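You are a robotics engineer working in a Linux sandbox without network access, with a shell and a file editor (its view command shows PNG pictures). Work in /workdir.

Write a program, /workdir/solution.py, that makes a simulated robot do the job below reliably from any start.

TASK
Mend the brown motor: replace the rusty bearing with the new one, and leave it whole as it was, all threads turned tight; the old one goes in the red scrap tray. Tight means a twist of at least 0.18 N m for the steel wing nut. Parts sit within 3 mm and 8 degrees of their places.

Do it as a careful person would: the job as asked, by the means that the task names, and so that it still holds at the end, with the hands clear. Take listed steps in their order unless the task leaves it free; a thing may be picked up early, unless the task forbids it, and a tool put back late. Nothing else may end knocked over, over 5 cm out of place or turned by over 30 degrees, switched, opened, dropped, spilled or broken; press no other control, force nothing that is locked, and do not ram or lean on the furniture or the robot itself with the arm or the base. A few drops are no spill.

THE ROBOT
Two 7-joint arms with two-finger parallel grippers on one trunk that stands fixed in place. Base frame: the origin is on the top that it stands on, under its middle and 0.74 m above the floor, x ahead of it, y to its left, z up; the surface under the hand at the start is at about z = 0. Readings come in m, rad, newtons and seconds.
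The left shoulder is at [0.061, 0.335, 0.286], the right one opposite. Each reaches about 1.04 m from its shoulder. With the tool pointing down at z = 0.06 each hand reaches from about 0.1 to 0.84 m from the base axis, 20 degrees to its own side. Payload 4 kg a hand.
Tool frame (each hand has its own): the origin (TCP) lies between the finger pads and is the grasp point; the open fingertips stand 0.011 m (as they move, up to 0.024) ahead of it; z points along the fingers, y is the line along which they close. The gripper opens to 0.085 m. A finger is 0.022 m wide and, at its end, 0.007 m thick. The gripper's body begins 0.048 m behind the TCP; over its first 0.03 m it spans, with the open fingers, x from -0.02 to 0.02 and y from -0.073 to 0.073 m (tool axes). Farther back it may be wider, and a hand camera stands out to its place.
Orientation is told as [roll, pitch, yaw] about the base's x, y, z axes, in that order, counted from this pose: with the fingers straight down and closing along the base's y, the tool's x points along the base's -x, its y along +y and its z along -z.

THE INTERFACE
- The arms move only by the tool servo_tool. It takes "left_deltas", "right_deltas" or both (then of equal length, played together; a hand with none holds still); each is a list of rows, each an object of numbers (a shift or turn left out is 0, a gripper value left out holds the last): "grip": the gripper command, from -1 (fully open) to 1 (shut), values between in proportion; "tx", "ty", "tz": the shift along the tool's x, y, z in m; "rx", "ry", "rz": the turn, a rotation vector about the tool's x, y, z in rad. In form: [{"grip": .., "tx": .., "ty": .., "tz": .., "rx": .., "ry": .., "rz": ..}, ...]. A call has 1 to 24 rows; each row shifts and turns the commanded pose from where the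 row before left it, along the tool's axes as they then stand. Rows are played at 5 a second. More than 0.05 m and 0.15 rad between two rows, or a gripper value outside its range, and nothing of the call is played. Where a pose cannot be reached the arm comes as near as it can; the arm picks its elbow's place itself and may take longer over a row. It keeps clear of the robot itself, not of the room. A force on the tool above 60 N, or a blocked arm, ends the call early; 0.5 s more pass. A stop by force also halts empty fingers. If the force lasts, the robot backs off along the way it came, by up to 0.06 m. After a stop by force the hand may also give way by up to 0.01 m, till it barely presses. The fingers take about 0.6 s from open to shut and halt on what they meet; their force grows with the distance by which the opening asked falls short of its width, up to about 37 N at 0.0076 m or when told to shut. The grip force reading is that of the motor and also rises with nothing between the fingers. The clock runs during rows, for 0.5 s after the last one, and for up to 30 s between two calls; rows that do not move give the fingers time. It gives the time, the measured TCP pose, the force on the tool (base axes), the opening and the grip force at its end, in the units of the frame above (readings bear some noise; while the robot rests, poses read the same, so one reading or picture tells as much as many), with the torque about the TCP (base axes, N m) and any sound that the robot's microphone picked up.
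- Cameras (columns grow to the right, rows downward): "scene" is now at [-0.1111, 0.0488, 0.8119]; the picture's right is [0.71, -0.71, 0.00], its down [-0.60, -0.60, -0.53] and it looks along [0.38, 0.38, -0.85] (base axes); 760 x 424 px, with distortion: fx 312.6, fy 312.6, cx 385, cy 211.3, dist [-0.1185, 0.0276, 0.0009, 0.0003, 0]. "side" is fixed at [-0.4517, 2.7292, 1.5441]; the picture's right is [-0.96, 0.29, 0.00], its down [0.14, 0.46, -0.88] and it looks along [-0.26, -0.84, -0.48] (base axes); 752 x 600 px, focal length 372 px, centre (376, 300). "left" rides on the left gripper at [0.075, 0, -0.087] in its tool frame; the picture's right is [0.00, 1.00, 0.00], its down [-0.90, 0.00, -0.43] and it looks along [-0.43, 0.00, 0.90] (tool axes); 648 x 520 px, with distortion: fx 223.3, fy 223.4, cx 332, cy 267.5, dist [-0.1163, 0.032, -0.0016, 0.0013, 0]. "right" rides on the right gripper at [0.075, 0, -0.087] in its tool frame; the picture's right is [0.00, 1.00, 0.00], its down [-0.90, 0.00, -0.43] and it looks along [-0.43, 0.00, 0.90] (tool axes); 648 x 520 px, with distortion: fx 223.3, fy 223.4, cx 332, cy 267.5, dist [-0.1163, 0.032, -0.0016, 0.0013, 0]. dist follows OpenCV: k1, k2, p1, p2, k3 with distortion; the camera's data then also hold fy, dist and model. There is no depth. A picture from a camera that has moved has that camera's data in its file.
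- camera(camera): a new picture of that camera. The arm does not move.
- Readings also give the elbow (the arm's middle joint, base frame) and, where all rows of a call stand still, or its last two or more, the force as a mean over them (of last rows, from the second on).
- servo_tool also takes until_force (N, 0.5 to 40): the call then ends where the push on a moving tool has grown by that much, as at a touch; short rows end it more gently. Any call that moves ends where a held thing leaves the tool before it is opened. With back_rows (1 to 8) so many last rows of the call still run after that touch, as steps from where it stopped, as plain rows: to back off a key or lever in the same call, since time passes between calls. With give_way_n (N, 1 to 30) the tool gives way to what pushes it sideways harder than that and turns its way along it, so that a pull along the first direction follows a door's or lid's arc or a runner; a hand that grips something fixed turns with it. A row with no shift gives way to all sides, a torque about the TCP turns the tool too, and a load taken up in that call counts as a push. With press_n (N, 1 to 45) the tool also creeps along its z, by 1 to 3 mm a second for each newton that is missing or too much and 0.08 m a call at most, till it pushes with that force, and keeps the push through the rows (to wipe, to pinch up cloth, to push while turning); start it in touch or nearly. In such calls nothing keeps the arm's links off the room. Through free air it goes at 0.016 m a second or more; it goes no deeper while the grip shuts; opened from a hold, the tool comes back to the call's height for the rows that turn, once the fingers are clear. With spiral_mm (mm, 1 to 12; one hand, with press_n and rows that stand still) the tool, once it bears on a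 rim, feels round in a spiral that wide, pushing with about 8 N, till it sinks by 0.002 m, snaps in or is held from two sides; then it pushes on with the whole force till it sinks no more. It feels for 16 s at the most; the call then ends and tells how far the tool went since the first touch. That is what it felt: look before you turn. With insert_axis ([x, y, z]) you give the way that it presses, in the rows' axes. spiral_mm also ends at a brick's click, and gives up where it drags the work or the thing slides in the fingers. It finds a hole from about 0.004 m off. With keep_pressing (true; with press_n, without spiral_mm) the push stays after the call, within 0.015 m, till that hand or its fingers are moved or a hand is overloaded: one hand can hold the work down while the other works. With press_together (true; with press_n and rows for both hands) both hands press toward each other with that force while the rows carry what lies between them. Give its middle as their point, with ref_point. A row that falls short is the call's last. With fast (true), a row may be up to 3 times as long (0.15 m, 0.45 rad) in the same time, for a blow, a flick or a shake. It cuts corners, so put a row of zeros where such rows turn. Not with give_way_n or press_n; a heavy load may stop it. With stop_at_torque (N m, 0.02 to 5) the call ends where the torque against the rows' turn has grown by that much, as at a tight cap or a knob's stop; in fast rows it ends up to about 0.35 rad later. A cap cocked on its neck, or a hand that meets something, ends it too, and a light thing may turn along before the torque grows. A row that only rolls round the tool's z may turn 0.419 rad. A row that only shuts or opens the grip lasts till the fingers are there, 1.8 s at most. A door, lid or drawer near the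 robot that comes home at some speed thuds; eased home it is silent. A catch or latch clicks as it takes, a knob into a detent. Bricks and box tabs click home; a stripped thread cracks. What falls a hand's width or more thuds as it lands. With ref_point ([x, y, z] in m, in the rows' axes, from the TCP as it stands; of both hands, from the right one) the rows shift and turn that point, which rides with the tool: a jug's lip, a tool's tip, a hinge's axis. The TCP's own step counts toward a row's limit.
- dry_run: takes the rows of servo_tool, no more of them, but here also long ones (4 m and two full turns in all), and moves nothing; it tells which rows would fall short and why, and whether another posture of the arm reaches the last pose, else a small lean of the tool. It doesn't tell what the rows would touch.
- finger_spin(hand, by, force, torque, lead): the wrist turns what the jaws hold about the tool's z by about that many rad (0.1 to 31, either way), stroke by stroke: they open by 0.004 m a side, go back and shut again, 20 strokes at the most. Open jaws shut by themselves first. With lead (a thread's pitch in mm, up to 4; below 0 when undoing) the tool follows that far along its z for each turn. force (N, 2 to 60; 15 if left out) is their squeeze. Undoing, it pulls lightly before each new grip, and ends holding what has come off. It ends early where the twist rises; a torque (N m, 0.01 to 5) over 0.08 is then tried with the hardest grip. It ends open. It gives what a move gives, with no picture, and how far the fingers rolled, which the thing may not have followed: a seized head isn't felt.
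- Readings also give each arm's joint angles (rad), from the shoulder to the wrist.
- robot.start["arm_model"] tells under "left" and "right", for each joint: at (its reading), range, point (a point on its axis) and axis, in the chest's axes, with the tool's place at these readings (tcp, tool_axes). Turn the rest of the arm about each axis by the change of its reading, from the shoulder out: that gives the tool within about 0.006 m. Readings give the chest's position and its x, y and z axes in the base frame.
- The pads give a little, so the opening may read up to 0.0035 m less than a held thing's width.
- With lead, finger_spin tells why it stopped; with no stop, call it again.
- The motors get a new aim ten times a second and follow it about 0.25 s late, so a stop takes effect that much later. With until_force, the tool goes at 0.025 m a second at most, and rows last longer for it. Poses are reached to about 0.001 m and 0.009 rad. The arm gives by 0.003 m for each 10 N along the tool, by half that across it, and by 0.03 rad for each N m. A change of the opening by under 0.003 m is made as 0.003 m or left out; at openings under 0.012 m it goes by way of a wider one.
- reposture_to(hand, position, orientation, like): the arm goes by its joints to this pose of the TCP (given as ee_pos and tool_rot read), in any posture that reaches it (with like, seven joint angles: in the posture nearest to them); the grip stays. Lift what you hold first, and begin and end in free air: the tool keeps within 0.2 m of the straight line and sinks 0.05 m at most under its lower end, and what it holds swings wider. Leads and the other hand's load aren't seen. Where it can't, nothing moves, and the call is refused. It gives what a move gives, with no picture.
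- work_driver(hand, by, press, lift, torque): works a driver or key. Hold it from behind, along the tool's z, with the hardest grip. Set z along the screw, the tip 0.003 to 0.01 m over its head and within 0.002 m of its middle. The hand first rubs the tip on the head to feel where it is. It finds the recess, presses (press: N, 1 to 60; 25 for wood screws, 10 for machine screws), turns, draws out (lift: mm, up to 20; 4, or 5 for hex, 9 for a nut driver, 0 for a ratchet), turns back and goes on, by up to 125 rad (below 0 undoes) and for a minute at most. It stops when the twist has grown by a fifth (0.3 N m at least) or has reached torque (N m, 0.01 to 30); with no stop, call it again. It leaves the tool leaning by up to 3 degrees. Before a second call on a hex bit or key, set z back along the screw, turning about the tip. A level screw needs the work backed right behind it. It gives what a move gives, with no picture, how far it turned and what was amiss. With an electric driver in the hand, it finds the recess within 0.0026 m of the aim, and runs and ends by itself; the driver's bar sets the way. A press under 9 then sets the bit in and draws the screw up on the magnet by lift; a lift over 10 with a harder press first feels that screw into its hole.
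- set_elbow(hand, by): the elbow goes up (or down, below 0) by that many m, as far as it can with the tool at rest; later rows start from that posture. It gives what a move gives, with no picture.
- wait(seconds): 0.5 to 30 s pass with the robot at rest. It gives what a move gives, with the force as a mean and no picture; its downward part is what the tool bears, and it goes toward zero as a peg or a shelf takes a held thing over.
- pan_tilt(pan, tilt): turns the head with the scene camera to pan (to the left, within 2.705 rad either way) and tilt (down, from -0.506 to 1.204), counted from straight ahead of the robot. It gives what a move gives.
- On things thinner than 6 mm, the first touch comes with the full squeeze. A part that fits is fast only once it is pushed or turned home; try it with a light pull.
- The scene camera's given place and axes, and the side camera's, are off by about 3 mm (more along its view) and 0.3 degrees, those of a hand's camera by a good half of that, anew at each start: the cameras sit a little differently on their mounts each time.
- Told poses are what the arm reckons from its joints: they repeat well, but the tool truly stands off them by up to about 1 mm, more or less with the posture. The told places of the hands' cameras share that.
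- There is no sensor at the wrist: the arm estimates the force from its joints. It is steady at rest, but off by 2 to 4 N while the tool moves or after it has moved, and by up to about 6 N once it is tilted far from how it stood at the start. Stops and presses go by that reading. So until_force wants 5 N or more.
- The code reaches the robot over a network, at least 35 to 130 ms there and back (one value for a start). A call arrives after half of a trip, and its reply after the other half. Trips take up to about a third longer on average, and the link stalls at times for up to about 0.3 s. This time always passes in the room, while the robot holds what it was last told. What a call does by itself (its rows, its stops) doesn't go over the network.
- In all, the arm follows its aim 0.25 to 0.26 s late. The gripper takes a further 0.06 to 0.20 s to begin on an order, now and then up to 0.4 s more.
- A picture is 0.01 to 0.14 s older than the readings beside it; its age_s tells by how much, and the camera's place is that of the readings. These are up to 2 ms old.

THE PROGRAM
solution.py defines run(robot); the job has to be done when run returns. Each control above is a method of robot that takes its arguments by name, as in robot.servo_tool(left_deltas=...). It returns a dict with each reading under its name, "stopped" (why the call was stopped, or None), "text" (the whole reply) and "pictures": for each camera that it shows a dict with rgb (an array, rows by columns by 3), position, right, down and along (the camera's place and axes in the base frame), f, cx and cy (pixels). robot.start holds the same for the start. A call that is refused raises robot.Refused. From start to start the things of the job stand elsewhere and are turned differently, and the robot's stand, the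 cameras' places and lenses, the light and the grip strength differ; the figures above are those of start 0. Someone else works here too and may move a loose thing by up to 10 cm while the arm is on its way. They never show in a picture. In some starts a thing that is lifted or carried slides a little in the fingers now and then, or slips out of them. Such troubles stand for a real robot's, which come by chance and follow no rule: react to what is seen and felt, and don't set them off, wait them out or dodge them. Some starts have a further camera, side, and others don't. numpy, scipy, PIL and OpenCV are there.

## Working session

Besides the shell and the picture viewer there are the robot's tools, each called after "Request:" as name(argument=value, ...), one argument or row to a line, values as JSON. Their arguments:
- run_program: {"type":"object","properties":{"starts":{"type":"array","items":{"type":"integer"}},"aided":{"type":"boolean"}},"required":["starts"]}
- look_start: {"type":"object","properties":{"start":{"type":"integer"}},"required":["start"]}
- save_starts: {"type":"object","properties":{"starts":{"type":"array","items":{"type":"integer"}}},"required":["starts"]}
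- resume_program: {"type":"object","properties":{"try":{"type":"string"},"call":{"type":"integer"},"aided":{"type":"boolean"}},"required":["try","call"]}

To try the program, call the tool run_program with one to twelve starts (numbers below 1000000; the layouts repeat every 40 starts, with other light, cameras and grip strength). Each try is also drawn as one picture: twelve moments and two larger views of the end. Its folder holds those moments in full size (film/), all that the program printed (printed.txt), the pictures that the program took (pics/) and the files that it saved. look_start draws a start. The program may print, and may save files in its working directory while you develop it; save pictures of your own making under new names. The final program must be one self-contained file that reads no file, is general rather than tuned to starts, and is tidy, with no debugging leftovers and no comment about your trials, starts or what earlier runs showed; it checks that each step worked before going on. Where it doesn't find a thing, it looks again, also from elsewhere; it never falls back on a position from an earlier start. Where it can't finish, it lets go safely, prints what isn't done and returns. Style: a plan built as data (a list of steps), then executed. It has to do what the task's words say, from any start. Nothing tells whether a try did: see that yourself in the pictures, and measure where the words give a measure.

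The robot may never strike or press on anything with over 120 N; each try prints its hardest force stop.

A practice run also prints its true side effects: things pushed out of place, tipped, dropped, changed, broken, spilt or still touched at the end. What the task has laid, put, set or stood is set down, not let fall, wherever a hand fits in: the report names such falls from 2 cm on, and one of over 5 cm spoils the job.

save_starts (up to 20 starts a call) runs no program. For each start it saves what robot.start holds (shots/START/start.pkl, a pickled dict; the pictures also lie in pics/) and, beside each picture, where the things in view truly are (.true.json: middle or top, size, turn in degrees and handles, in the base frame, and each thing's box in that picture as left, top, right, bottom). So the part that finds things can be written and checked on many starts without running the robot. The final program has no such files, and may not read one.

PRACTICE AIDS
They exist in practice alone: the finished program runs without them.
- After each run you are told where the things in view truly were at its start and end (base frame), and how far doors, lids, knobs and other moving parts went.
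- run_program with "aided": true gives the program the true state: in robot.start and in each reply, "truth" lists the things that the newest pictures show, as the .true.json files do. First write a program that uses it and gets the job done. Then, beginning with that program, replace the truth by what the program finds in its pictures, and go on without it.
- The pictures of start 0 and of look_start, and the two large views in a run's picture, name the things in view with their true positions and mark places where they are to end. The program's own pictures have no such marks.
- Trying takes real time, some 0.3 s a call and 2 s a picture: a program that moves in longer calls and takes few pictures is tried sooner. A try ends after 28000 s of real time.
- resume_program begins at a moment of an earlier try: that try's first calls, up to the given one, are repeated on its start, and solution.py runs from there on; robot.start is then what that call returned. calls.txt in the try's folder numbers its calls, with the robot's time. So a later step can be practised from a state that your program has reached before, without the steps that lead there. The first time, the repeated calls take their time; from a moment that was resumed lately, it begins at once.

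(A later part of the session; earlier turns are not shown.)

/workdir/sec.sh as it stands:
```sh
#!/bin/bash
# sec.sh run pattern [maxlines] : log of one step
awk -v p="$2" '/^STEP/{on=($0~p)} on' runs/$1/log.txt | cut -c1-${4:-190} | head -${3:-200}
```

Request:
run_program(
  starts=[270,262,269,242,250,259,268,252,253,257],
  aided=true,
)

```text
start 270: the program ran to its end; ended at 1438 s after 727 calls; force stops 0; side effects: none; picture: runs/030_start270/film.png
truly, at the start (base frame, m): new bearing middle [0.392, 0.686, 0.013], turned 175.0 degrees; motor top cover middle [0.484, 0.555, 0.072], turned -135.0 degrees; cream canopy middle [0.484, 0.555, 0.108], turned -135.0 degrees; steel wing nut middle [0.546, 0.494, 0.06], turned -135.0 degrees; steel wing nut middle [0.507, 0.639, 0.06], turned -135.0 degrees; steel wing nut middle [0.401, 0.533, 0.06], turned -135.0 degrees; red scrap tray top [0.214, 0.453, 0.013], turned -30.0 degrees; ceiling fan motor middle [0.484, 0.555, 0.071], turned -135.0 degrees; ceiling fan job board middle [0.495, 0.544, 0.016], turned -135.0 degrees; blue work t-shirt middle [0.258, 0.078, 0.044], its own corners (two of the hem, then the upper outer ends) [[0.186, 0.139, 0.003], [0.278, 0.084, 0.002], [0.113, 0.047, 0.012], [0.252, 0.168, 0.001]], the middle of its top edge [0.313, -0.021, 0.004], 12% lying open; ceiling fan leaflet middle [0.684, 0.301, 0.133], turned -133.0 degrees; red scrap tray middle [0.214, 0.453, 0.02], turned -30.0 degrees; bright starting coil middle [0.152, -0.11, 0.034], turned -45.0 degrees; dark running coil middle [0.103, -0.06, 0.034], turned -45.0 degrees
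truly, at the end (base frame, m): new bearing middle [0.484, 0.553, 0.074], turned 172.0 degrees; motor top cover middle [0.484, 0.554, 0.072], turned -135.0 degrees; cream canopy middle [0.484, 0.553, 0.108], turned -139.0 degrees; steel wing nut middle [0.545, 0.492, 0.06], turned 135.0 degrees; steel wing nut middle [0.506, 0.637, 0.06], turned 123.0 degrees; steel wing nut middle [0.401, 0.531, 0.06], turned 126.0 degrees; rusty bearing middle [0.215, 0.454, 0.019], turned -35.0 degrees; red scrap tray top [0.214, 0.452, 0.013], turned -30.0 degrees; ceiling fan motor middle [0.484, 0.553, 0.071], turned -135.0 degrees; ceiling fan job board middle [0.495, 0.544, 0.016], turned -135.0 degrees; blue work t-shirt middle [0.258, 0.078, 0.044], its own corners (two of the hem, then the upper outer ends) [[0.186, 0.139, 0.003], [0.278, 0.084, 0.002], [0.113, 0.047, 0.012], [0.252, 0.168, 0.001]], the middle of its top edge [0.313, -0.021, 0.004], 12% lying open; red scrap tray middle [0.214, 0.452, 0.02], turned -30.0 degrees; ceiling fan leaflet middle [0.684, 0.301, 0.133], turned -133.0 degrees; bright starting coil middle [0.152, -0.11, 0.034], turned -45.0 degrees; dark running coil middle [0.103, -0.06, 0.034], turned -45.0 degrees
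take the second wing nut off: stopped in row 24 (left hand): the held thing left the tool; the commanded pose 
freeing the hand: the second wing nut slipped out
lay the rusty bearing in the red tray: CHAOS: the held thing left the tool
freeing the hand: the rusty bearing slipped out
put the canopy back: CHAOS: the held thing left the tool
freeing the hand: the canopy slipped out
The motor is mended.

start 262: the program ran to its end; ended at 1478 s after 744 calls; force stops 0; side effects: none; picture: runs/030_start262/film.png
truly, at the start (base frame, m): new bearing middle [0.599, 0.467, 0.015], turned 162.0 degrees; motor top cover middle [0.484, 0.555, 0.072], turned -135.0 degrees; cream canopy middle [0.484, 0.555, 0.108], turned -135.0 degrees; steel wing nut middle [0.546, 0.494, 0.06], turned -135.0 degrees; steel wing nut middle [0.507, 0.639, 0.06], turned -135.0 degrees; steel wing nut middle [0.401, 0.533, 0.06], turned -135.0 degrees; red scrap tray top [0.231, 0.453, 0.013], turned -45.0 degrees; ceiling fan motor middle [0.484, 0.555, 0.071], turned -135.0 degrees; ceiling fan job board middle [0.495, 0.544, 0.016], turned -135.0 degrees; blue work t-shirt middle [0.258, 0.078, 0.044], its own corners (two of the hem, then the upper outer ends) [[0.186, 0.139, 0.003], [0.278, 0.084, 0.002], [0.113, 0.047, 0.012], [0.252, 0.168, 0.001]], the middle of its top edge [0.313, -0.021, 0.004], 12% lying open; red scrap tray middle [0.231, 0.453, 0.02], turned -45.0 degrees; ceiling fan leaflet middle [0.723, 0.302, 0.133], turned -149.0 degrees
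truly, at the end (base frame, m): new bearing middle [0.483, 0.555, 0.074], turned 170.0 degrees; motor top cover middle [0.484, 0.555, 0.072], turned -136.0 degrees; cream canopy middle [0.483, 0.554, 0.108], turned -135.0 degrees; steel wing nut middle [0.543, 0.493, 0.06], turned 133.0 degrees; steel wing nut middle [0.507, 0.638, 0.06], turned 131.0 degrees; steel wing nut middle [0.399, 0.534, 0.06], turned 133.0 degrees; rusty bearing middle [0.237, 0.456, 0.019], turned -108.0 degrees; red scrap tray top [0.231, 0.453, 0.013], turned -45.0 degrees; ceiling fan motor middle [0.483, 0.555, 0.071], turned -136.0 degrees; ceiling fan job board middle [0.495, 0.545, 0.016], turned -135.0 degrees; red scrap tray middle [0.231, 0.453, 0.02], turned -45.0 degrees; blue work t-shirt middle [0.258, 0.078, 0.044], its own corners (two of the hem, then the upper outer ends) [[0.186, 0.139, 0.003], [0.278, 0.084, 0.002], [0.113, 0.047, 0.012], [0.252, 0.168, 0.001]], the middle of its top edge [0.313, -0.021, 0.004], 12% lying open; ceiling fan leaflet middle [0.723, 0.302, 0.133], turned -149.0 degrees
lay the rusty bearing in the red tray: CHAOS: the held thing left the tool
freeing the hand: the rusty bearing slipped out
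fit the new bearing: CHAOS: the held thing left the tool
freeing the hand: the new bearing slipped out
set the third wing nut on its stud: CHAOS: the held thing left the tool
freeing the hand: the third wing nut slipped out
The motor is mended.

start 269: the program ran to its end; ended at 1436 s after 695 calls; force stops 0; side effects: none; picture: runs/030_start269/film.png
truly, at the start (base frame, m): new bearing middle [0.586, 0.462, 0.015], turned -148.0 degrees; motor top cover middle [0.484, 0.555, 0.072], turned -135.0 degrees; cream canopy middle [0.484, 0.555, 0.108], turned -135.0 degrees; steel wing nut middle [0.546, 0.494, 0.06], turned -135.0 degrees; steel wing nut middle [0.507, 0.639, 0.06], turned -135.0 degrees; steel wing nut middle [0.401, 0.533, 0.06], turned -135.0 degrees; red scrap tray top [0.303, 0.411, 0.013], turned -12.0 degrees; blue work t-shirt middle [0.258, 0.078, 0.044], its own corners (two of the hem, then the upper outer ends) [[0.186, 0.139, 0.003], [0.278, 0.084, 0.002], [0.113, 0.047, 0.012], [0.252, 0.168, 0.001]], the middle of its top edge [0.313, -0.021, 0.004], 12% lying open; bright starting coil middle [0.152, -0.11, 0.034], turned -45.0 degrees; dark running coil middle [0.103, -0.06, 0.034], turned -45.0 degrees; red scrap tray middle [0.303, 0.411, 0.02], turned -12.0 degrees; dark running coil middle [0.117, -0.145, 0.034], turned -45.0 degrees; bright starting coil middle [0.067, -0.095, 0.034], turned -45.0 degrees
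truly, at the end (base frame, m): new bearing middle [0.484, 0.553, 0.074], turned -145.0 degrees; motor top cover middle [0.484, 0.553, 0.072], turned -137.0 degrees; cream canopy middle [0.485, 0.553, 0.108], turned -138.0 degrees; steel wing nut middle [0.543, 0.49, 0.06], turned 131.0 degrees; steel wing nut middle [0.509, 0.636, 0.06], turned 157.0 degrees; steel wing nut middle [0.4, 0.533, 0.06], turned 147.0 degrees; rusty bearing middle [0.312, 0.41, 0.019], turned -176.0 degrees; red scrap tray top [0.304, 0.411, 0.013], turned -12.0 degrees; ceiling fan motor middle [0.484, 0.553, 0.071], turned -137.0 degrees; ceiling fan job board middle [0.495, 0.544, 0.016], turned -135.0 degrees; blue work t-shirt middle [0.258, 0.078, 0.044], its own corners (two of the hem, then the upper outer ends) [[0.186, 0.139, 0.003], [0.278, 0.084, 0.002], [0.113, 0.047, 0.012], [0.252, 0.168, 0.001]], the middle of its top edge [0.313, -0.021, 0.004], 12% lying open; red scrap tray middle [0.304, 0.411, 0.02], turned -12.0 degrees; ceiling fan leaflet middle [0.711, 0.314, 0.133], turned -139.0 degrees; bright starting coil middle [0.152, -0.11, 0.034], turned -45.0 degrees; dark running coil middle [0.103, -0.06, 0.034], turned -45.0 degrees; dark running coil middle [0.117, -0.145, 0.034], turned -45.0 degrees
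take the first wing nut off: CHAOS: the held thing left the tool
freeing the hand: the first wing nut slipped out
take the third wing nut off: CHAOS: the held thing left the tool
freeing the hand: the third wing nut slipped out
lay the rusty bearing in the red tray: CHAOS: the held thing left the tool
freeing the hand: the rusty bearing slipped out
fit the new bearing: CHAOS: the held thing left the tool
freeing the hand: the new bearing slipped out
set the first wing nut on its stud: CHAOS: the held thing left the tool
freeing the hand: the first wing nut slipped out
The motor is mended.

start 242: the program ran to its end; ended at 1898 s after 1041 calls; force stops 0; side effects: none; picture: runs/030_start242/film.png
truly, at the start (base frame, m): new bearing middle [0.323, 0.518, 0.019], turned 135.0 degrees; motor top cover middle [0.484, 0.555, 0.072], turned -135.0 degrees; cream canopy middle [0.484, 0.555, 0.108], turned -135.0 degrees; steel wing nut middle [0.546, 0.494, 0.06], turned -135.0 degrees; steel wing nut middle [0.507, 0.639, 0.06], turned -135.0 degrees; steel wing nut middle [0.401, 0.533, 0.06], turned -135.0 degrees; red scrap tray top [0.226, 0.417, 0.013], turned -135.0 degrees; blue work t-shirt middle [0.258, 0.079, 0.044], its own corners (two of the hem, then the upper outer ends) [[0.186, 0.139, 0.003], [0.278, 0.084, 0.002], [0.113, 0.047, 0.012], [0.251, 0.169, 0.001]], the middle of its top edge [0.313, -0.021, 0.004], 12% lying open; ceiling fan motor middle [0.484, 0.555, 0.071], turned -135.0 degrees; bright starting coil middle [0.152, -0.11, 0.034], turned -45.0 degrees; dark running coil middle [0.103, -0.06, 0.034], turned -45.0 degrees; ceiling fan job board middle [0.495, 0.544, 0.016], turned -135.0 degrees;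 dark running coil middle [0.117, -0.145, 0.034], turned -45.0 degrees; red scrap tray middle [0.226, 0.417, 0.02], turned -135.0 degrees; bright starting coil middle [0.067, -0.095, 0.034], turned -45.0 degrees
truly, at the end (base frame, m): new bearing middle [0.484, 0.555, 0.074], turned 136.0 degrees; motor top cover middle [0.484, 0.555, 0.072], turned -136.0 degrees; cream canopy middle [0.484, 0.555, 0.108], turned -133.0 degrees; steel wing nut middle [0.544, 0.493, 0.06], turned 144.0 degrees; steel wing nut middle [0.507, 0.638, 0.06], turned 138.0 degrees; steel wing nut middle [0.4, 0.533, 0.06], turned 165.0 degrees; rusty bearing middle [0.227, 0.419, 0.019], turned -111.0 degrees; red scrap tray top [0.226, 0.417, 0.013], turned -135.0 degrees; ceiling fan motor middle [0.484, 0.555, 0.071], turned -136.0 degrees; ceiling fan job board middle [0.495, 0.545, 0.016], turned -135.0 degrees; blue work t-shirt middle [0.258, 0.079, 0.044], its own corners (two of the hem, then the upper outer ends) [[0.186, 0.139, 0.003], [0.278, 0.084, 0.002], [0.113, 0.047, 0.012], [0.251, 0.169, 0.001]], the middle of its top edge [0.313, -0.021, 0.004], 12% lying open; red scrap tray middle [0.226, 0.417, 0.02], turned -135.0 degrees; bright starting coil middle [0.152, -0.11, 0.034], turned -45.0 degrees; dark running coil middle [0.103, -0.06, 0.034], turned -45.0 degrees; ceiling fan leaflet middle [0.74, 0.325, 0.133], turned -146.0 degrees; dark running coil middle [0.117, -0.145, 0.034], turned -45.0 degrees
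take the third wing nut off: CHAOS: the held thing left the tool
freeing the hand: the third wing nut slipped out
lay the rusty bearing in the red tray: CHAOS: the held thing left the tool
freeing the hand: the rusty bearing slipped out
fit the new bearing: CHAOS: the held thing left the tool
freeing the hand: the new bearing slipped out
set the second wing nut on its stud: CHAOS: the held thing left the tool
freeing the hand: the second wing nut slipped out
set the second wing nut on its stud: the fingers missed the second wing nut
set the second wing nut on its stud: the fingers missed the second wing nut
set the second wing nut on its stud: the fingers missed the second wing nut
set the second wing nut on its stud: stopped in row 3 (left hand): the held thing left the tool; the commanded
freeing the hand: the second wing nut slipped out
set the second wing nut on its stud: the fingers missed the second wing nut
set the second wing nut on its stud: the fingers missed the second wing nut
The motor is mended.

start 250: the program ran to its end; ended at 1801 s after 948 calls; force stops 1, the hardest at 60 N; side effects: none; picture: runs/030_start250/film.png
truly, at the start (base frame, m): new bearing middle [0.265, 0.575, 0.01], turned -75.0 degrees; motor top cover middle [0.484, 0.555, 0.072], turned -135.0 degrees; cream canopy middle [0.484, 0.555, 0.108], turned -135.0 degrees; steel wing nut middle [0.546, 0.494, 0.06], turned -135.0 degrees; steel wing nut middle [0.507, 0.639, 0.06], turned -135.0 degrees; steel wing nut middle [0.401, 0.533, 0.06], turned -135.0 degrees; red scrap tray top [0.226, 0.417, 0.013], turned -135.0 degrees; ceiling fan motor middle [0.484, 0.555, 0.071], turned -135.0 degrees; blue work t-shirt middle [0.258, 0.078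, 0.044], its own corners (two of the hem, then the upper outer ends) [[0.186, 0.139, 0.003], [0.278, 0.084, 0.002], [0.113, 0.047, 0.012], [0.252, 0.168, 0.001]], the middle of its top edge [0.313, -0.021, 0.004], 12% lying open; ceiling fan job board middle [0.495, 0.544, 0.016], turned -135.0 degrees; bright starting coil middle [0.152, -0.11, 0.034], turned -45.0 degrees; red scrap tray middle [0.226, 0.417, 0.02], turned -135.0 degrees; dark running coil middle [0.103, -0.06, 0.034], turned -45.0 degrees; dark running coil middle [0.117, -0.145, 0.034], turned -45.0 degrees
truly, at the end (base frame, m): new bearing middle [0.482, 0.555, 0.074], turned -79.0 degrees; motor top cover middle [0.482, 0.555, 0.072], turned -138.0 degrees; cream canopy middle [0.483, 0.555, 0.108], turned -126.0 degrees; steel wing nut middle [0.54, 0.49, 0.06], turned 130.0 degrees; steel wing nut middle [0.509, 0.637, 0.06], turned 114.0 degrees; steel wing nut middle [0.397, 0.537, 0.06], turned 126.0 degrees; rusty bearing middle [0.229, 0.42, 0.019], turned -94.0 degrees; red scrap tray top [0.224, 0.417, 0.013], turned -135.0 degrees; ceiling fan motor middle [0.482, 0.555, 0.071], turned -138.0 degrees; ceiling fan job board middle [0.493, 0.544, 0.016], turned -135.0 degrees; blue work t-shirt middle [0.258, 0.079, 0.043], its own corners (two of the hem, then the upper outer ends) [[0.186, 0.139, 0.003], [0.278, 0.084, 0.002], [0.113, 0.047, 0.012], [0.252, 0.168, 0.001]], the middle of its top edge [0.313, -0.021, 0.004], 12% lying open; red scrap tray middle [0.224, 0.417, 0.02], turned -135.0 degrees; ceiling fan leaflet middle [0.685, 0.3, 0.133], turned -131.0 degrees; bright starting coil middle [0.152, -0.11, 0.034], turned -45.0 degrees; dark running coil middle [0.103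, -0.06, 0.034], turned -45.0 degrees; dark running coil middle [0.117, -0.145, 0.034], turned -45.0 degrees
take the canopy off: CHAOS: the held thing left the tool
freeing the hand: the canopy slipped out
take the second wing nut off: CHAOS: the held thing left the tool
freeing the hand: the second wing nut slipped out
take the third wing nut off: the third wing nut does not come off
take the cover off: CHAOS: the held thing left the tool
freeing the hand: the cover slipped out
lay the rusty bearing in the red tray: CHAOS: the held thing left the tool
freeing the hand: the rusty bearing slipped out
set the second wing nut on its stud: the second wing nut slipped out
set the second wing nut on its stud: stopped in row 1 (left hand): the force on the tool passed its limit at 6
The motor is mended.

start 259: the program ran to its end; ended at 1331 s after 826 calls; force stops 0; side effects: none; picture: runs/030_start259/film.png
truly, at the start (base frame, m): new bearing middle [0.374, 0.675, 0.012], turned 29.0 degrees; motor top cover middle [0.484, 0.555, 0.072], turned -135.0 degrees; cream canopy middle [0.484, 0.555, 0.108], turned -135.0 degrees; steel wing nut middle [0.546, 0.494, 0.06], turned -135.0 degrees; steel wing nut middle [0.507, 0.639, 0.06], turned -135.0 degrees; steel wing nut middle [0.401, 0.533, 0.06], turned -135.0 degrees; red scrap tray top [0.238, 0.424, 0.013], turned -154.0 degrees; blue work t-shirt middle [0.258, 0.079, 0.044], its own corners (two of the hem, then the upper outer ends) [[0.186, 0.139, 0.003], [0.278, 0.084, 0.002], [0.113, 0.047, 0.012], [0.251, 0.169, 0.001]], the middle of its top edge [0.313, -0.021, 0.004], 12% lying open; bright starting coil middle [0.152, -0.11, 0.034], turned -45.0 degrees; ceiling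 fan motor middle [0.484, 0.555, 0.071], turned -135.0 degrees; dark running coil middle [0.103, -0.06, 0.034], turned -45.0 degrees; red scrap tray middle [0.238, 0.424, 0.02], turned -154.0 degrees; dark running coil middle [0.117, -0.145, 0.034], turned -45.0 degrees; ceiling fan job board middle [0.495, 0.544, 0.016], turned -135.0 degrees; bright starting coil middle [0.067, -0.095, 0.034], turned -45.0 degrees
truly, at the end (base frame, m): new bearing middle [0.484, 0.553, 0.074], turned 23.0 degrees; motor top cover middle [0.484, 0.553, 0.072], turned -134.0 degrees; cream canopy middle [0.385, 0.382, 0.021], turned -137.0 degrees; steel wing nut middle [0.649, 0.594, 0.018], turned 163.0 degrees; steel wing nut middle [0.509, 0.67, 0.015], turned -83.0 degrees; steel wing nut middle [0.359, 0.46, 0.018], turned 161.0 degrees; rusty bearing middle [0.243, 0.426, 0.019], turned 8.0 degrees; red scrap tray top [0.238, 0.423, 0.013], turned -154.0 degrees; ceiling fan motor middle [0.484, 0.553, 0.071], turned -134.0 degrees; ceiling fan job board middle [0.495, 0.544, 0.016], turned -135.0 degrees; blue work t-shirt middle [0.258, 0.079, 0.044], its own corners (two of the hem, then the upper outer ends) [[0.186, 0.139, 0.003], [0.278, 0.084, 0.002], [0.113, 0.047, 0.012], [0.251, 0.169, 0.001]], the middle of its top edge [0.313, -0.021, 0.004], 12% lying open; bright starting coil middle [0.152, -0.11, 0.034], turned -45.0 degrees; dark running coil middle [0.103, -0.06, 0.034], turned -45.0 degrees; ceiling fan leaflet middle [0.757, 0.329, 0.133], turned -140.0 degrees; dark running coil middle [0.117, -0.145, 0.034], turned -45.0 degrees; bright starting coil middle [0.067, -0.095, 0.034], turned -45.0 degrees
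take the first wing nut off: CHAOS: the held thing left the tool
freeing the hand: the first wing nut slipped out
take the second wing nut off: CHAOS: the held thing left the tool
freeing the hand: the second wing nut slipped out
make room for the cover: the fingers missed the first wing nut
make room for the cover: the fingers missed the first wing nut
lay the rusty bearing in the red tray: CHAOS: the held thing left the tool
freeing the hand: the rusty bearing slipped out
lay the rusty bearing in the red tray: stopped in row 6 (left hand): the held thing left the tool; the command
freeing the hand: the rusty bearing slipped out
set the first wing nut on its stud: the fingers missed the first wing nut
set the first wing nut on its stud: the fingers missed the first wing nut
set the first wing nut on its stud: the fingers missed the first wing nut
set the first wing nut on its stud: the fingers missed the first wing nut
set the first wing nut on its stud: the fingers missed the first wing nut
set the first wing nut on its stud: the fingers missed the first wing nut
set the first wing nut on its stud: the fingers missed the first wing nut
set the first wing nut on its stud: the fingers missed the first wing nut
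Not done: set the first wing nut on its stud; turn the first wing nut tight; set the second wing nut on its st

start 268: the program ran to its end; ended at 1344 s after 670 calls; force stops 0; side effects: none; picture: runs/030_start268/film.png
truly, at the start (base frame, m): new bearing middle [0.322, 0.632, 0.01], turned 155.0 degrees; motor top cover middle [0.484, 0.555, 0.072], turned -135.0 degrees; cream canopy middle [0.484, 0.555, 0.108], turned -135.0 degrees; steel wing nut middle [0.546, 0.494, 0.06], turned -135.0 degrees; steel wing nut middle [0.507, 0.639, 0.06], turned -135.0 degrees; steel wing nut middle [0.401, 0.533, 0.06], turned -135.0 degrees; red scrap tray top [0.226, 0.417, 0.013], turned -135.0 degrees; blue work t-shirt middle [0.258, 0.078, 0.044], its own corners (two of the hem, then the upper outer ends) [[0.186, 0.139, 0.003], [0.278, 0.084, 0.002], [0.113, 0.047, 0.012], [0.252, 0.168, 0.001]], the middle of its top edge [0.313, -0.021, 0.004], 12% lying open; ceiling fan motor middle [0.484, 0.555, 0.071], turned -135.0 degrees; bright starting coil middle [0.152, -0.11, 0.034], turned -45.0 degrees; red scrap tray middle [0.226, 0.417, 0.02], turned -135.0 degrees; ceiling fan job board middle [0.495, 0.544, 0.016], turned -135.0 degrees; dark running coil middle [0.103, -0.06, 0.034], turned -45.0 degrees; dark running coil middle [0.117, -0.145, 0.034], turned -45.0 degrees
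truly, at the end (base frame, m): new bearing middle [0.483, 0.555, 0.074], turned 154.0 degrees; motor top cover middle [0.483, 0.555, 0.072], turned -136.0 degrees; cream canopy middle [0.483, 0.554, 0.108], turned -137.0 degrees; steel wing nut middle [0.544, 0.493, 0.06], turned 120.0 degrees; steel wing nut middle [0.507, 0.638, 0.06], turned 117.0 degrees; steel wing nut middle [0.4, 0.534, 0.06], turned 107.0 degrees; rusty bearing middle [0.231, 0.42, 0.019], turned -118.0 degrees; red scrap tray top [0.226, 0.417, 0.013], turned -135.0 degrees; ceiling fan motor middle [0.484, 0.555, 0.071], turned -136.0 degrees; ceiling fan job board middle [0.495, 0.544, 0.016], turned -135.0 degrees; blue work t-shirt middle [0.258, 0.078, 0.044], its own corners (two of the hem, then the upper outer ends) [[0.186, 0.139, 0.003], [0.278, 0.084, 0.002], [0.113, 0.047, 0.012], [0.252, 0.168, 0.001]], the middle of its top edge [0.313, -0.021, 0.004], 12% lying open; red scrap tray middle [0.226, 0.417, 0.02], turned -135.0 degrees; ceiling fan leaflet middle [0.721, 0.353, 0.133], turned -136.0 degrees; bright starting coil middle [0.152, -0.11, 0.034], turned -45.0 degrees; dark running coil middle [0.103, -0.06, 0.034], turned -45.0 degrees; dark running coil middle [0.117, -0.145, 0.034], turned -45.0 degrees
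set the second wing nut on its stud: CHAOS: the held thing left the tool
freeing the hand: the second wing nut slipped out
The motor is mended.

start 252: the program ran to its end; ended at 1403 s after 691 calls; force stops 0; side effects: none; picture: runs/030_start252/film.png
truly, at the start (base frame, m): new bearing middle [0.298, 0.536, 0.019], turned 25.0 degrees; motor top cover middle [0.484, 0.555, 0.072], turned -135.0 degrees; cream canopy middle [0.484, 0.555, 0.108], turned -135.0 degrees; steel wing nut middle [0.546, 0.494, 0.06], turned -135.0 degrees; steel wing nut middle [0.507, 0.639, 0.06], turned -135.0 degrees; steel wing nut middle [0.401, 0.533, 0.06], turned -135.0 degrees; red scrap tray top [0.226, 0.417, 0.013], turned -135.0 degrees; ceiling fan motor middle [0.484, 0.555, 0.071], turned -135.0 degrees; blue work t-shirt middle [0.258, 0.078, 0.044], its own corners (two of the hem, then the upper outer ends) [[0.186, 0.139, 0.003], [0.278, 0.084, 0.002], [0.113, 0.047, 0.012], [0.252, 0.168, 0.001]], the middle of its top edge [0.313, -0.021, 0.004], 12% lying open; ceiling fan job board middle [0.495, 0.544, 0.016], turned -135.0 degrees; red scrap tray middle [0.226, 0.417, 0.02], turned -135.0 degrees; ceiling fan leaflet middle [0.719, 0.286, 0.133], turned -128.0 degrees; bright starting coil middle [0.152, -0.11, 0.034], turned -45.0 degrees; dark running coil middle [0.103, -0.06, 0.034], turned -45.0 degrees
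truly, at the end (base frame, m): motor top cover middle [0.482, 0.554, 0.072], turned -135.0 degrees; cream canopy middle [0.482, 0.554, 0.108], turned -143.0 degrees; steel wing nut middle [0.544, 0.493, 0.06], turned 128.0 degrees; steel wing nut middle [0.504, 0.638, 0.06], turned 103.0 degrees; steel wing nut middle [0.399, 0.531, 0.06], turned 115.0 degrees; rusty bearing middle [0.23, 0.419, 0.019], turned -102.0 degrees; red scrap tray top [0.226, 0.417, 0.013], turned -135.0 degrees; ceiling fan motor middle [0.482, 0.554, 0.071], turned -135.0 degrees; ceiling fan job board middle [0.495, 0.544, 0.016], turned -135.0 degrees; blue work t-shirt middle [0.258, 0.078, 0.044], its own corners (two of the hem, then the upper outer ends) [[0.186, 0.139, 0.003], [0.278, 0.084, 0.002], [0.113, 0.047, 0.012], [0.252, 0.168, 0.001]], the middle of its top edge [0.313, -0.021, 0.004], 12% lying open; red scrap tray middle [0.226, 0.417, 0.02], turned -135.0 degrees; ceiling fan leaflet middle [0.719, 0.286, 0.133], turned -128.0 degrees; bright starting coil middle [0.152, -0.11, 0.034], turned -45.0 degrees; dark running coil middle [0.103, -0.06, 0.034], turned -45.0 degrees
take the canopy off: CHAOS: the held thing left the tool
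freeing the hand: the canopy slipped out
lay the rusty bearing in the red tray: CHAOS: the held thing left the tool
freeing the hand: the rusty bearing slipped out
fit the new bearing: CHAOS: the held thing left the tool
freeing the hand: the new bearing slipped out
set the second wing nut on its stud: CHAOS: the held thing left the tool
freeing the hand: the second wing nut slipped out
The motor is mended.

start 253: the program ran to its end; ended at 1436 s after 699 calls; force stops 0; side effects: none; picture: runs/030_start253/film.png
truly, at the start (base frame, m): new bearing middle [0.369, 0.464, 0.015], turned -56.0 degrees; motor top cover middle [0.484, 0.555, 0.072], turned -135.0 degrees; cream canopy middle [0.484, 0.555, 0.108], turned -135.0 degrees; steel wing nut middle [0.546, 0.494, 0.06], turned -135.0 degrees; steel wing nut middle [0.507, 0.639, 0.06], turned -135.0 degrees; steel wing nut middle [0.401, 0.533, 0.06], turned -135.0 degrees; red scrap tray top [0.22, 0.443, 0.013], turned 58.0 degrees; blue work t-shirt middle [0.258, 0.078, 0.044], its own corners (two of the hem, then the upper outer ends) [[0.186, 0.139, 0.003], [0.278, 0.084, 0.002], [0.113, 0.047, 0.012], [0.252, 0.168, 0.001]], the middle of its top edge [0.313, -0.021, 0.004], 12% lying open; ceiling fan motor middle [0.484, 0.555, 0.071], turned -135.0 degrees; bright starting coil middle [0.152, -0.11, 0.034], turned -45.0 degrees; red scrap tray middle [0.22, 0.443, 0.02], turned 58.0 degrees; ceiling fan job board middle [0.495, 0.544, 0.016], turned -135.0 degrees; dark running coil middle [0.103, -0.06, 0.034], turned -45.0 degrees
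truly, at the end (base frame, m): motor top cover middle [0.483, 0.555, 0.072], turned -136.0 degrees; cream canopy middle [0.482, 0.555, 0.108], turned -153.0 degrees; steel wing nut middle [0.543, 0.493, 0.06], turned 124.0 degrees; steel wing nut middle [0.506, 0.638, 0.06], turned 125.0 degrees; steel wing nut middle [0.399, 0.533, 0.06], turned 127.0 degrees; rusty bearing middle [0.226, 0.444, 0.019], turned -111.0 degrees; red scrap tray top [0.22, 0.443, 0.013], turned 58.0 degrees; ceiling fan motor middle [0.483, 0.555, 0.071], turned -136.0 degrees; ceiling fan job board middle [0.495, 0.545, 0.016], turned -135.0 degrees; blue work t-shirt middle [0.258, 0.078, 0.044], its own corners (two of the hem, then the upper outer ends) [[0.186, 0.139, 0.003], [0.278, 0.084, 0.002], [0.113, 0.047, 0.012], [0.252, 0.168, 0.001]], the middle of its top edge [0.313, -0.021, 0.004], 12% lying open; red scrap tray middle [0.22, 0.443, 0.02], turned 58.0 degrees; ceiling fan leaflet middle [0.733, 0.301, 0.133], turned -142.0 degrees; bright starting coil middle [0.152, -0.11, 0.034], turned -45.0 degrees; dark running coil middle [0.103, -0.06, 0.034], turned -45.0 degrees
fit the new bearing: CHAOS: the held thing left the tool
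freeing the hand: the new bearing slipped out
put the cover back: CHAOS: the held thing left the tool
freeing the hand: the cover slipped out
put the cover back: stopped in row 7 (left hand): the held thing left the tool; the commanded pose is now the 
freeing the hand: the cover slipped out
set the third wing nut on its stud: CHAOS: the held thing left the tool
freeing the hand: the third wing nut slipped out
put the canopy back: CHAOS: the held thing left the tool
freeing the hand: the canopy slipped out
The motor is mended.

start 257: the program ran to its end; ended at 1435 s after 690 calls; force stops 0; side effects: none; picture: runs/030_start257/film.png
truly, at the start (base frame, m): new bearing middle [0.4, 0.423, 0.015], turned 132.0 degrees; motor top cover middle [0.484, 0.555, 0.072], turned -135.0 degrees; cream canopy middle [0.484, 0.555, 0.108], turned -135.0 degrees; steel wing nut middle [0.546, 0.494, 0.06], turned -135.0 degrees; steel wing nut middle [0.507, 0.639, 0.06], turned -135.0 degrees; steel wing nut middle [0.401, 0.533, 0.06], turned -135.0 degrees; red scrap tray top [0.226, 0.417, 0.013], turned -135.0 degrees; blue work t-shirt middle [0.258, 0.078, 0.044], its own corners (two of the hem, then the upper outer ends) [[0.186, 0.139, 0.003], [0.278, 0.084, 0.002], [0.113, 0.047, 0.012], [0.252, 0.168, 0.001]], the middle of its top edge [0.313, -0.021, 0.004], 12% lying open; bright starting coil middle [0.152, -0.11, 0.034], turned -45.0 degrees; dark running coil middle [0.103, -0.06, 0.034], turned -45.0 degrees; ceiling fan motor middle [0.484, 0.555, 0.071], turned -135.0 degrees; red scrap tray middle [0.226, 0.417, 0.02], turned -135.0 degrees; dark running coil middle [0.117, -0.145, 0.034], turned -45.0 degrees; ceiling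 fan job board middle [0.495, 0.544, 0.016], turned -135.0 degrees; bright starting coil middle [0.067, -0.095, 0.034], turned -45.0 degrees; bright starting coil middle [0.081, -0.18, 0.034], turned -45.0 degrees
truly, at the end (base frame, m): new bearing middle [0.484, 0.554, 0.074], turned 140.0 degrees; motor top cover middle [0.484, 0.554, 0.072], turned -136.0 degrees; cream canopy middle [0.484, 0.554, 0.108], turned -134.0 degrees; steel wing nut middle [0.545, 0.493, 0.06], turned 160.0 degrees; steel wing nut middle [0.507, 0.638, 0.06], turned 149.0 degrees; steel wing nut middle [0.4, 0.532, 0.06], turned 171.0 degrees; rusty bearing middle [0.232, 0.418, 0.019], turned -119.0 degrees; red scrap tray top [0.227, 0.417, 0.013], turned -135.0 degrees; ceiling fan motor middle [0.484, 0.554, 0.071], turned -135.0 degrees; ceiling fan job board middle [0.495, 0.544, 0.016], turned -135.0 degrees; blue work t-shirt middle [0.258, 0.078, 0.044], its own corners (two of the hem, then the upper outer ends) [[0.186, 0.139, 0.003], [0.278, 0.084, 0.002], [0.113, 0.047, 0.012], [0.252, 0.168, 0.001]], the middle of its top edge [0.313, -0.021, 0.004], 12% lying open; red scrap tray middle [0.227, 0.417, 0.02], turned -135.0 degrees; bright starting coil middle [0.152, -0.11, 0.034], turned -45.0 degrees; dark running coil middle [0.103, -0.06, 0.034], turned -45.0 degrees; ceiling fan leaflet middle [0.759, 0.353, 0.133], turned -125.0 degrees; dark running coil middle [0.117, -0.145, 0.034], turned -45.0 degrees
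lay the rusty bearing in the red tray: CHAOS: the held thing left the tool
freeing the hand: the rusty bearing slipped out
fit the new bearing: CHAOS: the held thing left the tool
freeing the hand: the new bearing slipped out
put the canopy back: the fingers missed the canopy
The motor is mended.
```

```bash
cd /workdir; ./sec.sh 030_start250 'take the third' 900 240 | grep -v -E '=best_match|PIC|=threefold|=comes_free.*False' | sed -E 's/ J[-0-9.,]+//; s/ rel\[[^]]*\]//g; s/ r-?[0-9]+,-?[0-9]+,/ y/' | cut -c1-150 | awk 'NR<=20 || (NR>=40 && NR<=66)'
```

```text
STEP take the third wing nut off at call 207 cpu 36
  #208 416s 7r  [410.9 558.9 174.4] y3.072 F-0,1,1 M0.02 o11.9  
 =fit_edges (v29) . P([485.0 553.5 48.0] t0.0@0 s0.81 h0) 2 -> P([485.0 553.2 48.0] t0.0@0 s0.99 h0)
  #211 419s 6r  [474.7 500.6 174.1] y3.072 F-0,-1,1 M0.02 o11.9  
 =fit_shape v30 . [548.9 495.0 51.0] 0.0060 -> P([548.6 494.5 51.0] t0.0@0 s0.84 h138)
 >close_on third wing nut P([548.6 494.5 51.0] t0.0@0 s0.84 h138) -2.3062
  #214 422s 1r  [474.7 500.7 174.0] y3.072 F-0,-0,1 M0.02 o24.1  
  #215 423s 4r  [474.8 500.5 174.1] y-2.309 F-2,-0,0 M-0.13 o24.1  
  #216 425s 6r  [548.7 494.4 101.7] y-2.302 F1,-1,2 M0.03 o24.1  
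 >settle [548.6 494.5 103.0] .
  #217 426s 2r  [549.0 494.9 103.2] y-2.302 F1,-1,2 M0.01 o24.1  
  #218 428s 8r until_=8 [549.0 494.2 77.8] y-2.302 F2,1,1 M-0.03 o24.1  
 >settle [548.6 494.5 78.0] .
  #219 429s 1r  [549.4 495.1 77.9] y-2.302 F4,1,-0 M-0.02 o12.8  
  #220 431s 4r  [547.0 494.5 77.5] y-0.876 F-4,1,0 M0.07 o12.8  
  #221 436s 15r  [547.8 494.9 77.9] y2.257 F2,2,2 M0.02 o12.8  
  #222 439s 8r  [548.2 492.3 76.9] y-0.873 F-0,-2,-2 M-0.05 o12.8  
  #223 444s 15r  [548.7 493.8 78.8] y2.264 F3,2,0 M0.00 o12.8  
  #224 447s 8r  [547.5 492.9 78.0] y-0.876 F-0,2,-3 M0.01 o12.8  
  #225 452s 15r  [548.5 493.4 78.4] y2.262 F3,2,1 M0.08 o12.8  
  #245 520s 2r  [545.6 491.9 80.5] y-0.888 F6,3,-9 M-0.14 o11.9  
  #246 520s 1r  [545.6 491.8 80.5] y-0.888 F4,2,-3 M-0.16 o11.9  
  #247 526s 15r  [546.5 492.3 81.8] y2.260 F10,4,-1 M-0.16 o11.9  
  #248 528s 8r  [544.9 490.8 83.3] y-0.883 F4,2,2 M-0.03 o11.9  
  #249 529s 2r  [544.8 491.1 84.6] y-0.883 F6,3,-4 M-0.06 o11.9  
  #250 530s 1r  [544.7 491.1 84.4] y-0.883 F4,2,3 M-0.06 o11.9  
  #251 535s 15r  [545.6 491.7 80.4] y2.258 F8,5,0 M-0.16 o11.9  
  #252 538s 8r  [544.3 490.4 80.3] y-0.881 F5,4,-0 M0.05 o11.9  
  #253 539s 2r  [544.2 490.8 81.3] y-0.881 F6,5,-5 M0.07 o11.9  
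  #254 540s 1r  [544.1 490.8 81.3] y-0.881 F5,4,1 M0.06 o11.9  
  #255 545s 15r  [545.2 491.2 80.5] y2.266 F8,6,-1 M-0.05 o11.9  
  #256 548s 8r  [542.9 490.4 80.5] y-0.881 F4,3,-0 M0.10 o11.9   T:ceimot[483.0 552.0 71.0]t0y-135
  #257 549s 2r  [542.7 490.9 81.9] y-0.881 F6,4,-5 M0.10 o11.9  
  #258 550s 1r  [542.6 490.9 81.5] y-0.881 F4,3,2 M0.09 o11.9  
  #259 555s 15r  [543.8 491.3 80.5] y2.261 F7,6,1 M-0.12 o12.8   T:stenut[544.0 491.0 67.0]t0y-58
  #260 558s 8r  [543.6 488.7 80.2] y-0.880 F8,2,-1 M-0.17 o12.8  
  #261 558s 2r  [543.5 488.7 80.6] y-0.879 F10,3,-6 M-0.15 o12.8  
  #262 559s 1r  [543.5 488.7 81.0] y-0.880 F7,2,1 M-0.16 o12.8  
  #263 564s 15r  [544.3 489.8 80.8] y2.269 F10,5,0 M-0.10 o11.9  
  #264 567s 8r  [542.7 489.3 81.0] y-0.887 F4,6,-0 M-0.03 o11.9   T:stenut[543.0 490.0 69.0]t1y-71
  #265 568s 2r  [542.5 489.3 81.6] y-0.885 F6,7,-5 M-0.04 o11.9  
  #266 569s 1r  [542.4 489.3 81.8] y-0.885 F4,6,1 M-0.05 o11.9  
  #267 574s 15r  [543.4 490.2 79.9] y2.256 F9,8,-0 M0.09 o11.9  
  #268 576s 8r  [542.8 488.0 80.8] y-0.883 F8,6,0 M-0.05 o11.9   T:stenut[543.0 490.0 69.0]t1y108
  #269 578s 2r  [542.5 488.3 81.1] y-0.883 F9,6,-4 M-0.06 o11.9  
  #270 578s 1r  [542.3 488.4 81.3] y-0.883 F7,5,2 M-0.05 o11.9  
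  #271 583s 15r  [543.6 489.3 79.9] y2.255 F11,7,-0 M0.01 o11.9   T:stenut[543.0 490.0 66.0]t0y107 ceimot[482.0 552.0 71.0]t0y-136
```

```bash
cd /workdir && ./sec.sh 030_start259 'set the first' 900 240 | grep -v -E '=best_match|PIC|=threefold|^ T:' | sed -E 's/ J[-0-9.,]+//; s/ rel\[[^]]*\]//g' | awk '/>draw_out|>stand_up|>close_on/{on=1} on' | cut -c1-170 | head -14;  ./sec.sh 030_start259 'room|set the first' 2000 240 | grep -E '>pinch|>close_on|T:.*stenut' | sed -E 's/ J[-0-9.,]+//; s/ rel\[[^]]*\]//g; s/^.* T:/T:/' | uniq | cut -c1-120 | head -24; echo; ./sec.sh 030_start242 'set the second' 3000 240 | grep -E '>pinch|>close_on|>draw|>stand|!!|T:.*stenut' | sed -E 's/ J[-0-9.,]+//; s/ rel\[[^]]*\]//g; s/^.* T:/T:/; s/second wing //; s/set the nut on its stud//' | uniq | cut -c1-110 | head -44
```

```text
 >stand_up first wing nut P([501.9 670.3 18.8] t62.0@3 s0.71 h3)
  #584 1025s 11r  [306.8 425.3 270.4] r-2,0,-3.065 F-1,-4,2 M-0.02 o69.9  
  #587 1029s 13r  [533.4 650.8 269.6] r-2,-2,-3.065 F0,-6,1 M-0.23 o69.9  
  #590 DRY 'every row is in reach'
 >pinch first wing nut P([501.9 670.3 18.8] t62.0@3 s0.71 h3) -3.0916 0.6100
  #591 1032s 1r  [533.4 650.7 269.6] r-2,-2,-3.065 F0,-6,0 M-0.23 o43.2  
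  #592 1035s 10r  [540.0 663.6 88.1] r-127,-438,-3.030 F1,-4,1 M-0.19 o43.2  
 >settle [541.2 663.3 88.1] .
  #593 1036s 2r  [541.4 663.5 87.9] r-127,-436,-3.030 F1,-2,0 M-0.15 o43.2  
  #594 1038s 12r until_=8 [532.9 666.2 72.1] r-129,-431,-3.026 F1,-1,2 M-0.29 o42.9 TOUCH 
  #595 1039s 8r until_=8 [533.2 665.3 71.0] r-131,-428,-3.026 F1,-3,1 M-0.32 o43.2 TOUCH 
  #596 1040s 22r until_=8 [532.7 665.7 70.6] r-126,-436,-3.026 F1,-0,2 M-0.22 o43.2 TOUCH 
  #597 1042s 1r  [532.8 665.1 70.6] r-124,-436,-3.028 F-1,-3,1 M-0.45 o0.0  
  #598 1043s 1r  [532.7 665.5 71.1] r-126,-437,-3.030 F-1,-0,2 M-0.26 o42.9  
 >pinch first wing nut P([554.8 718.9 18.8] t62.0@-174 s0.70 h186) -3.0416
T:stenut[538.0 719.0 58.0]t90y-106
 >pinch first wing nut P([512.9 688.1 18.8] t62.0@-18 s0.73 h342) -3.4534 0.6100
T:stenut[509.0 671.0 15.0]t90y-83
 >pinch first wing nut P([502.0 670.7 18.8] t62.0@1 s0.73 h1) -3.1166
 >pinch first wing nut P([501.9 670.3 18.8] t62.0@3 s0.71 h3) -3.0916 0.6100
 >pinch first wing nut P([501.7 670.5 18.8] t62.0@3 s0.72 h3) -3.0916 0.6100
 >pinch first wing nut P([501.5 670.5 18.8] t62.0@3 s0.71 h3) -3.0916 0.6100
 >pinch first wing nut P([501.4 670.5 18.8] t62.0@1 s0.73 h1) -3.1166 0.6100
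 >pinch first wing nut P([501.6 670.5 18.8] t62.0@1 s0.73 h1) -3.1166 0.6100
 >pinch first wing nut P([501.8 670.4 18.8] t62.0@3 s0.72 h3) -3.0916 0.6100
 >pinch first wing nut P([501.4 670.4 18.8] t62.0@1 s0.72 h1) -3.1166 0.6100
 >pinch first wing nut P([501.5 670.3 18.8] t62.0@3 s0.73 h3) -3.0916 0.6100

 >close_on nut P([530.6 740.8 9.0] t0.0@81 s0.65 h81) -3.3034
T:stenut[295.0 616.0 6.0]t90y-71
!! : CHAOS: the held thing left the tool
!! freeing the hand: the nut slipped out
 >stand_up nut P([303.3 616.5 9.8] t62.0@-168 s0.56 h192)
 >pinch nut P([303.3 616.5 9.8] t62.0@-168 s0.56 h192) -2.9298
T:stenut[295.0 615.0 6.0]t90y-81
!! : the fingers missed the second wing nut
 >stand_up nut P([303.4 615.8 9.8] t62.0@-172 s0.58 h188)
 >pinch nut P([303.4 615.8 9.8] t62.0@-172 s0.58 h188) -3.0048
!! : the fingers missed the second wing nut
 >stand_up nut P([304.2 617.4 9.8] t62.0@-157 s0.56 h203)
 >pinch nut P([304.2 617.4 9.8] t62.0@-157 s0.56 h203) -2.7430
T:stenut[298.0 617.0 6.0]t90y-76
!! : the fingers missed the second wing nut
 >stand_up nut P([306.1 618.7 9.8] t62.0@-174 s0.56 h186)
 >pinch nut P([306.1 618.7 9.8] t62.0@-174 s0.56 h186) -3.0298
T:stenut[297.0 623.0 8.0]t78y-80
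T:stenut[298.0 617.0 40.0]t80y22
T:stenut[292.0 622.0 40.0]t80y124
T:stenut[327.0 527.0 15.0]t118y68
 >stand_up nut P([334.2 523.2 18.8] t62.0@156 s0.74 h156)
 >pinch nut P([334.2 523.2 18.8] t62.0@156 s0.74 h156) -0.4236
T:stenut[329.0 527.0 15.0]t91y64
!! : stopped in row 3 (left hand): the held thing left the tool; the commanded pose is now the measured one
!! freeing the hand: the nut slipped out
 >stand_up nut P([335.8 523.0 18.8] t62.0@156 s0.76 h156)
 >pinch nut P([335.8 523.0 18.8] t62.0@156 s0.76 h156) -0.4118
T:stenut[330.0 519.0 19.0]t62y110
T:stenut[326.0 539.0 51.0]t62y-115
T:stenut[371.0 486.0 15.0]t89y-107
 >stand_up nut P([365.3 488.3 18.8] t62.0@-18 s0.68 h342)
 >pinch nut P([365.3 488.3 18.8] t62.0@-18 s0.68 h342) -3.4534
T:stenut[373.0 488.0 15.0]t90y-87
T:stenut[373.0 485.0 15.0]t90y-90
!! : the fingers missed the second wing nut
 >stand_up nut P([366.7 485.5 18.8] t62.0@-3 s0.71 h-3)
 >pinch nut P([366.7 485.5 18.8] t62.0@-3 s0.71 h-3) -3.1916
T:stenut[375.0 483.0 23.0]t87y-92
T:stenut[376.0 490.0 55.0]t87y-158
T:stenut[405.0 382.0 15.0]t118y-158
 >stand_up nut P([408.1 375.1 18.8] t62.0@111 s0.70 h111)
 >pinch nut P([408.1 375.1 18.8] t62.0@111 s0.70 h111) -1.2090 0.6100
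T:stenut[394.0 410.0 57.0]t30y-159
```

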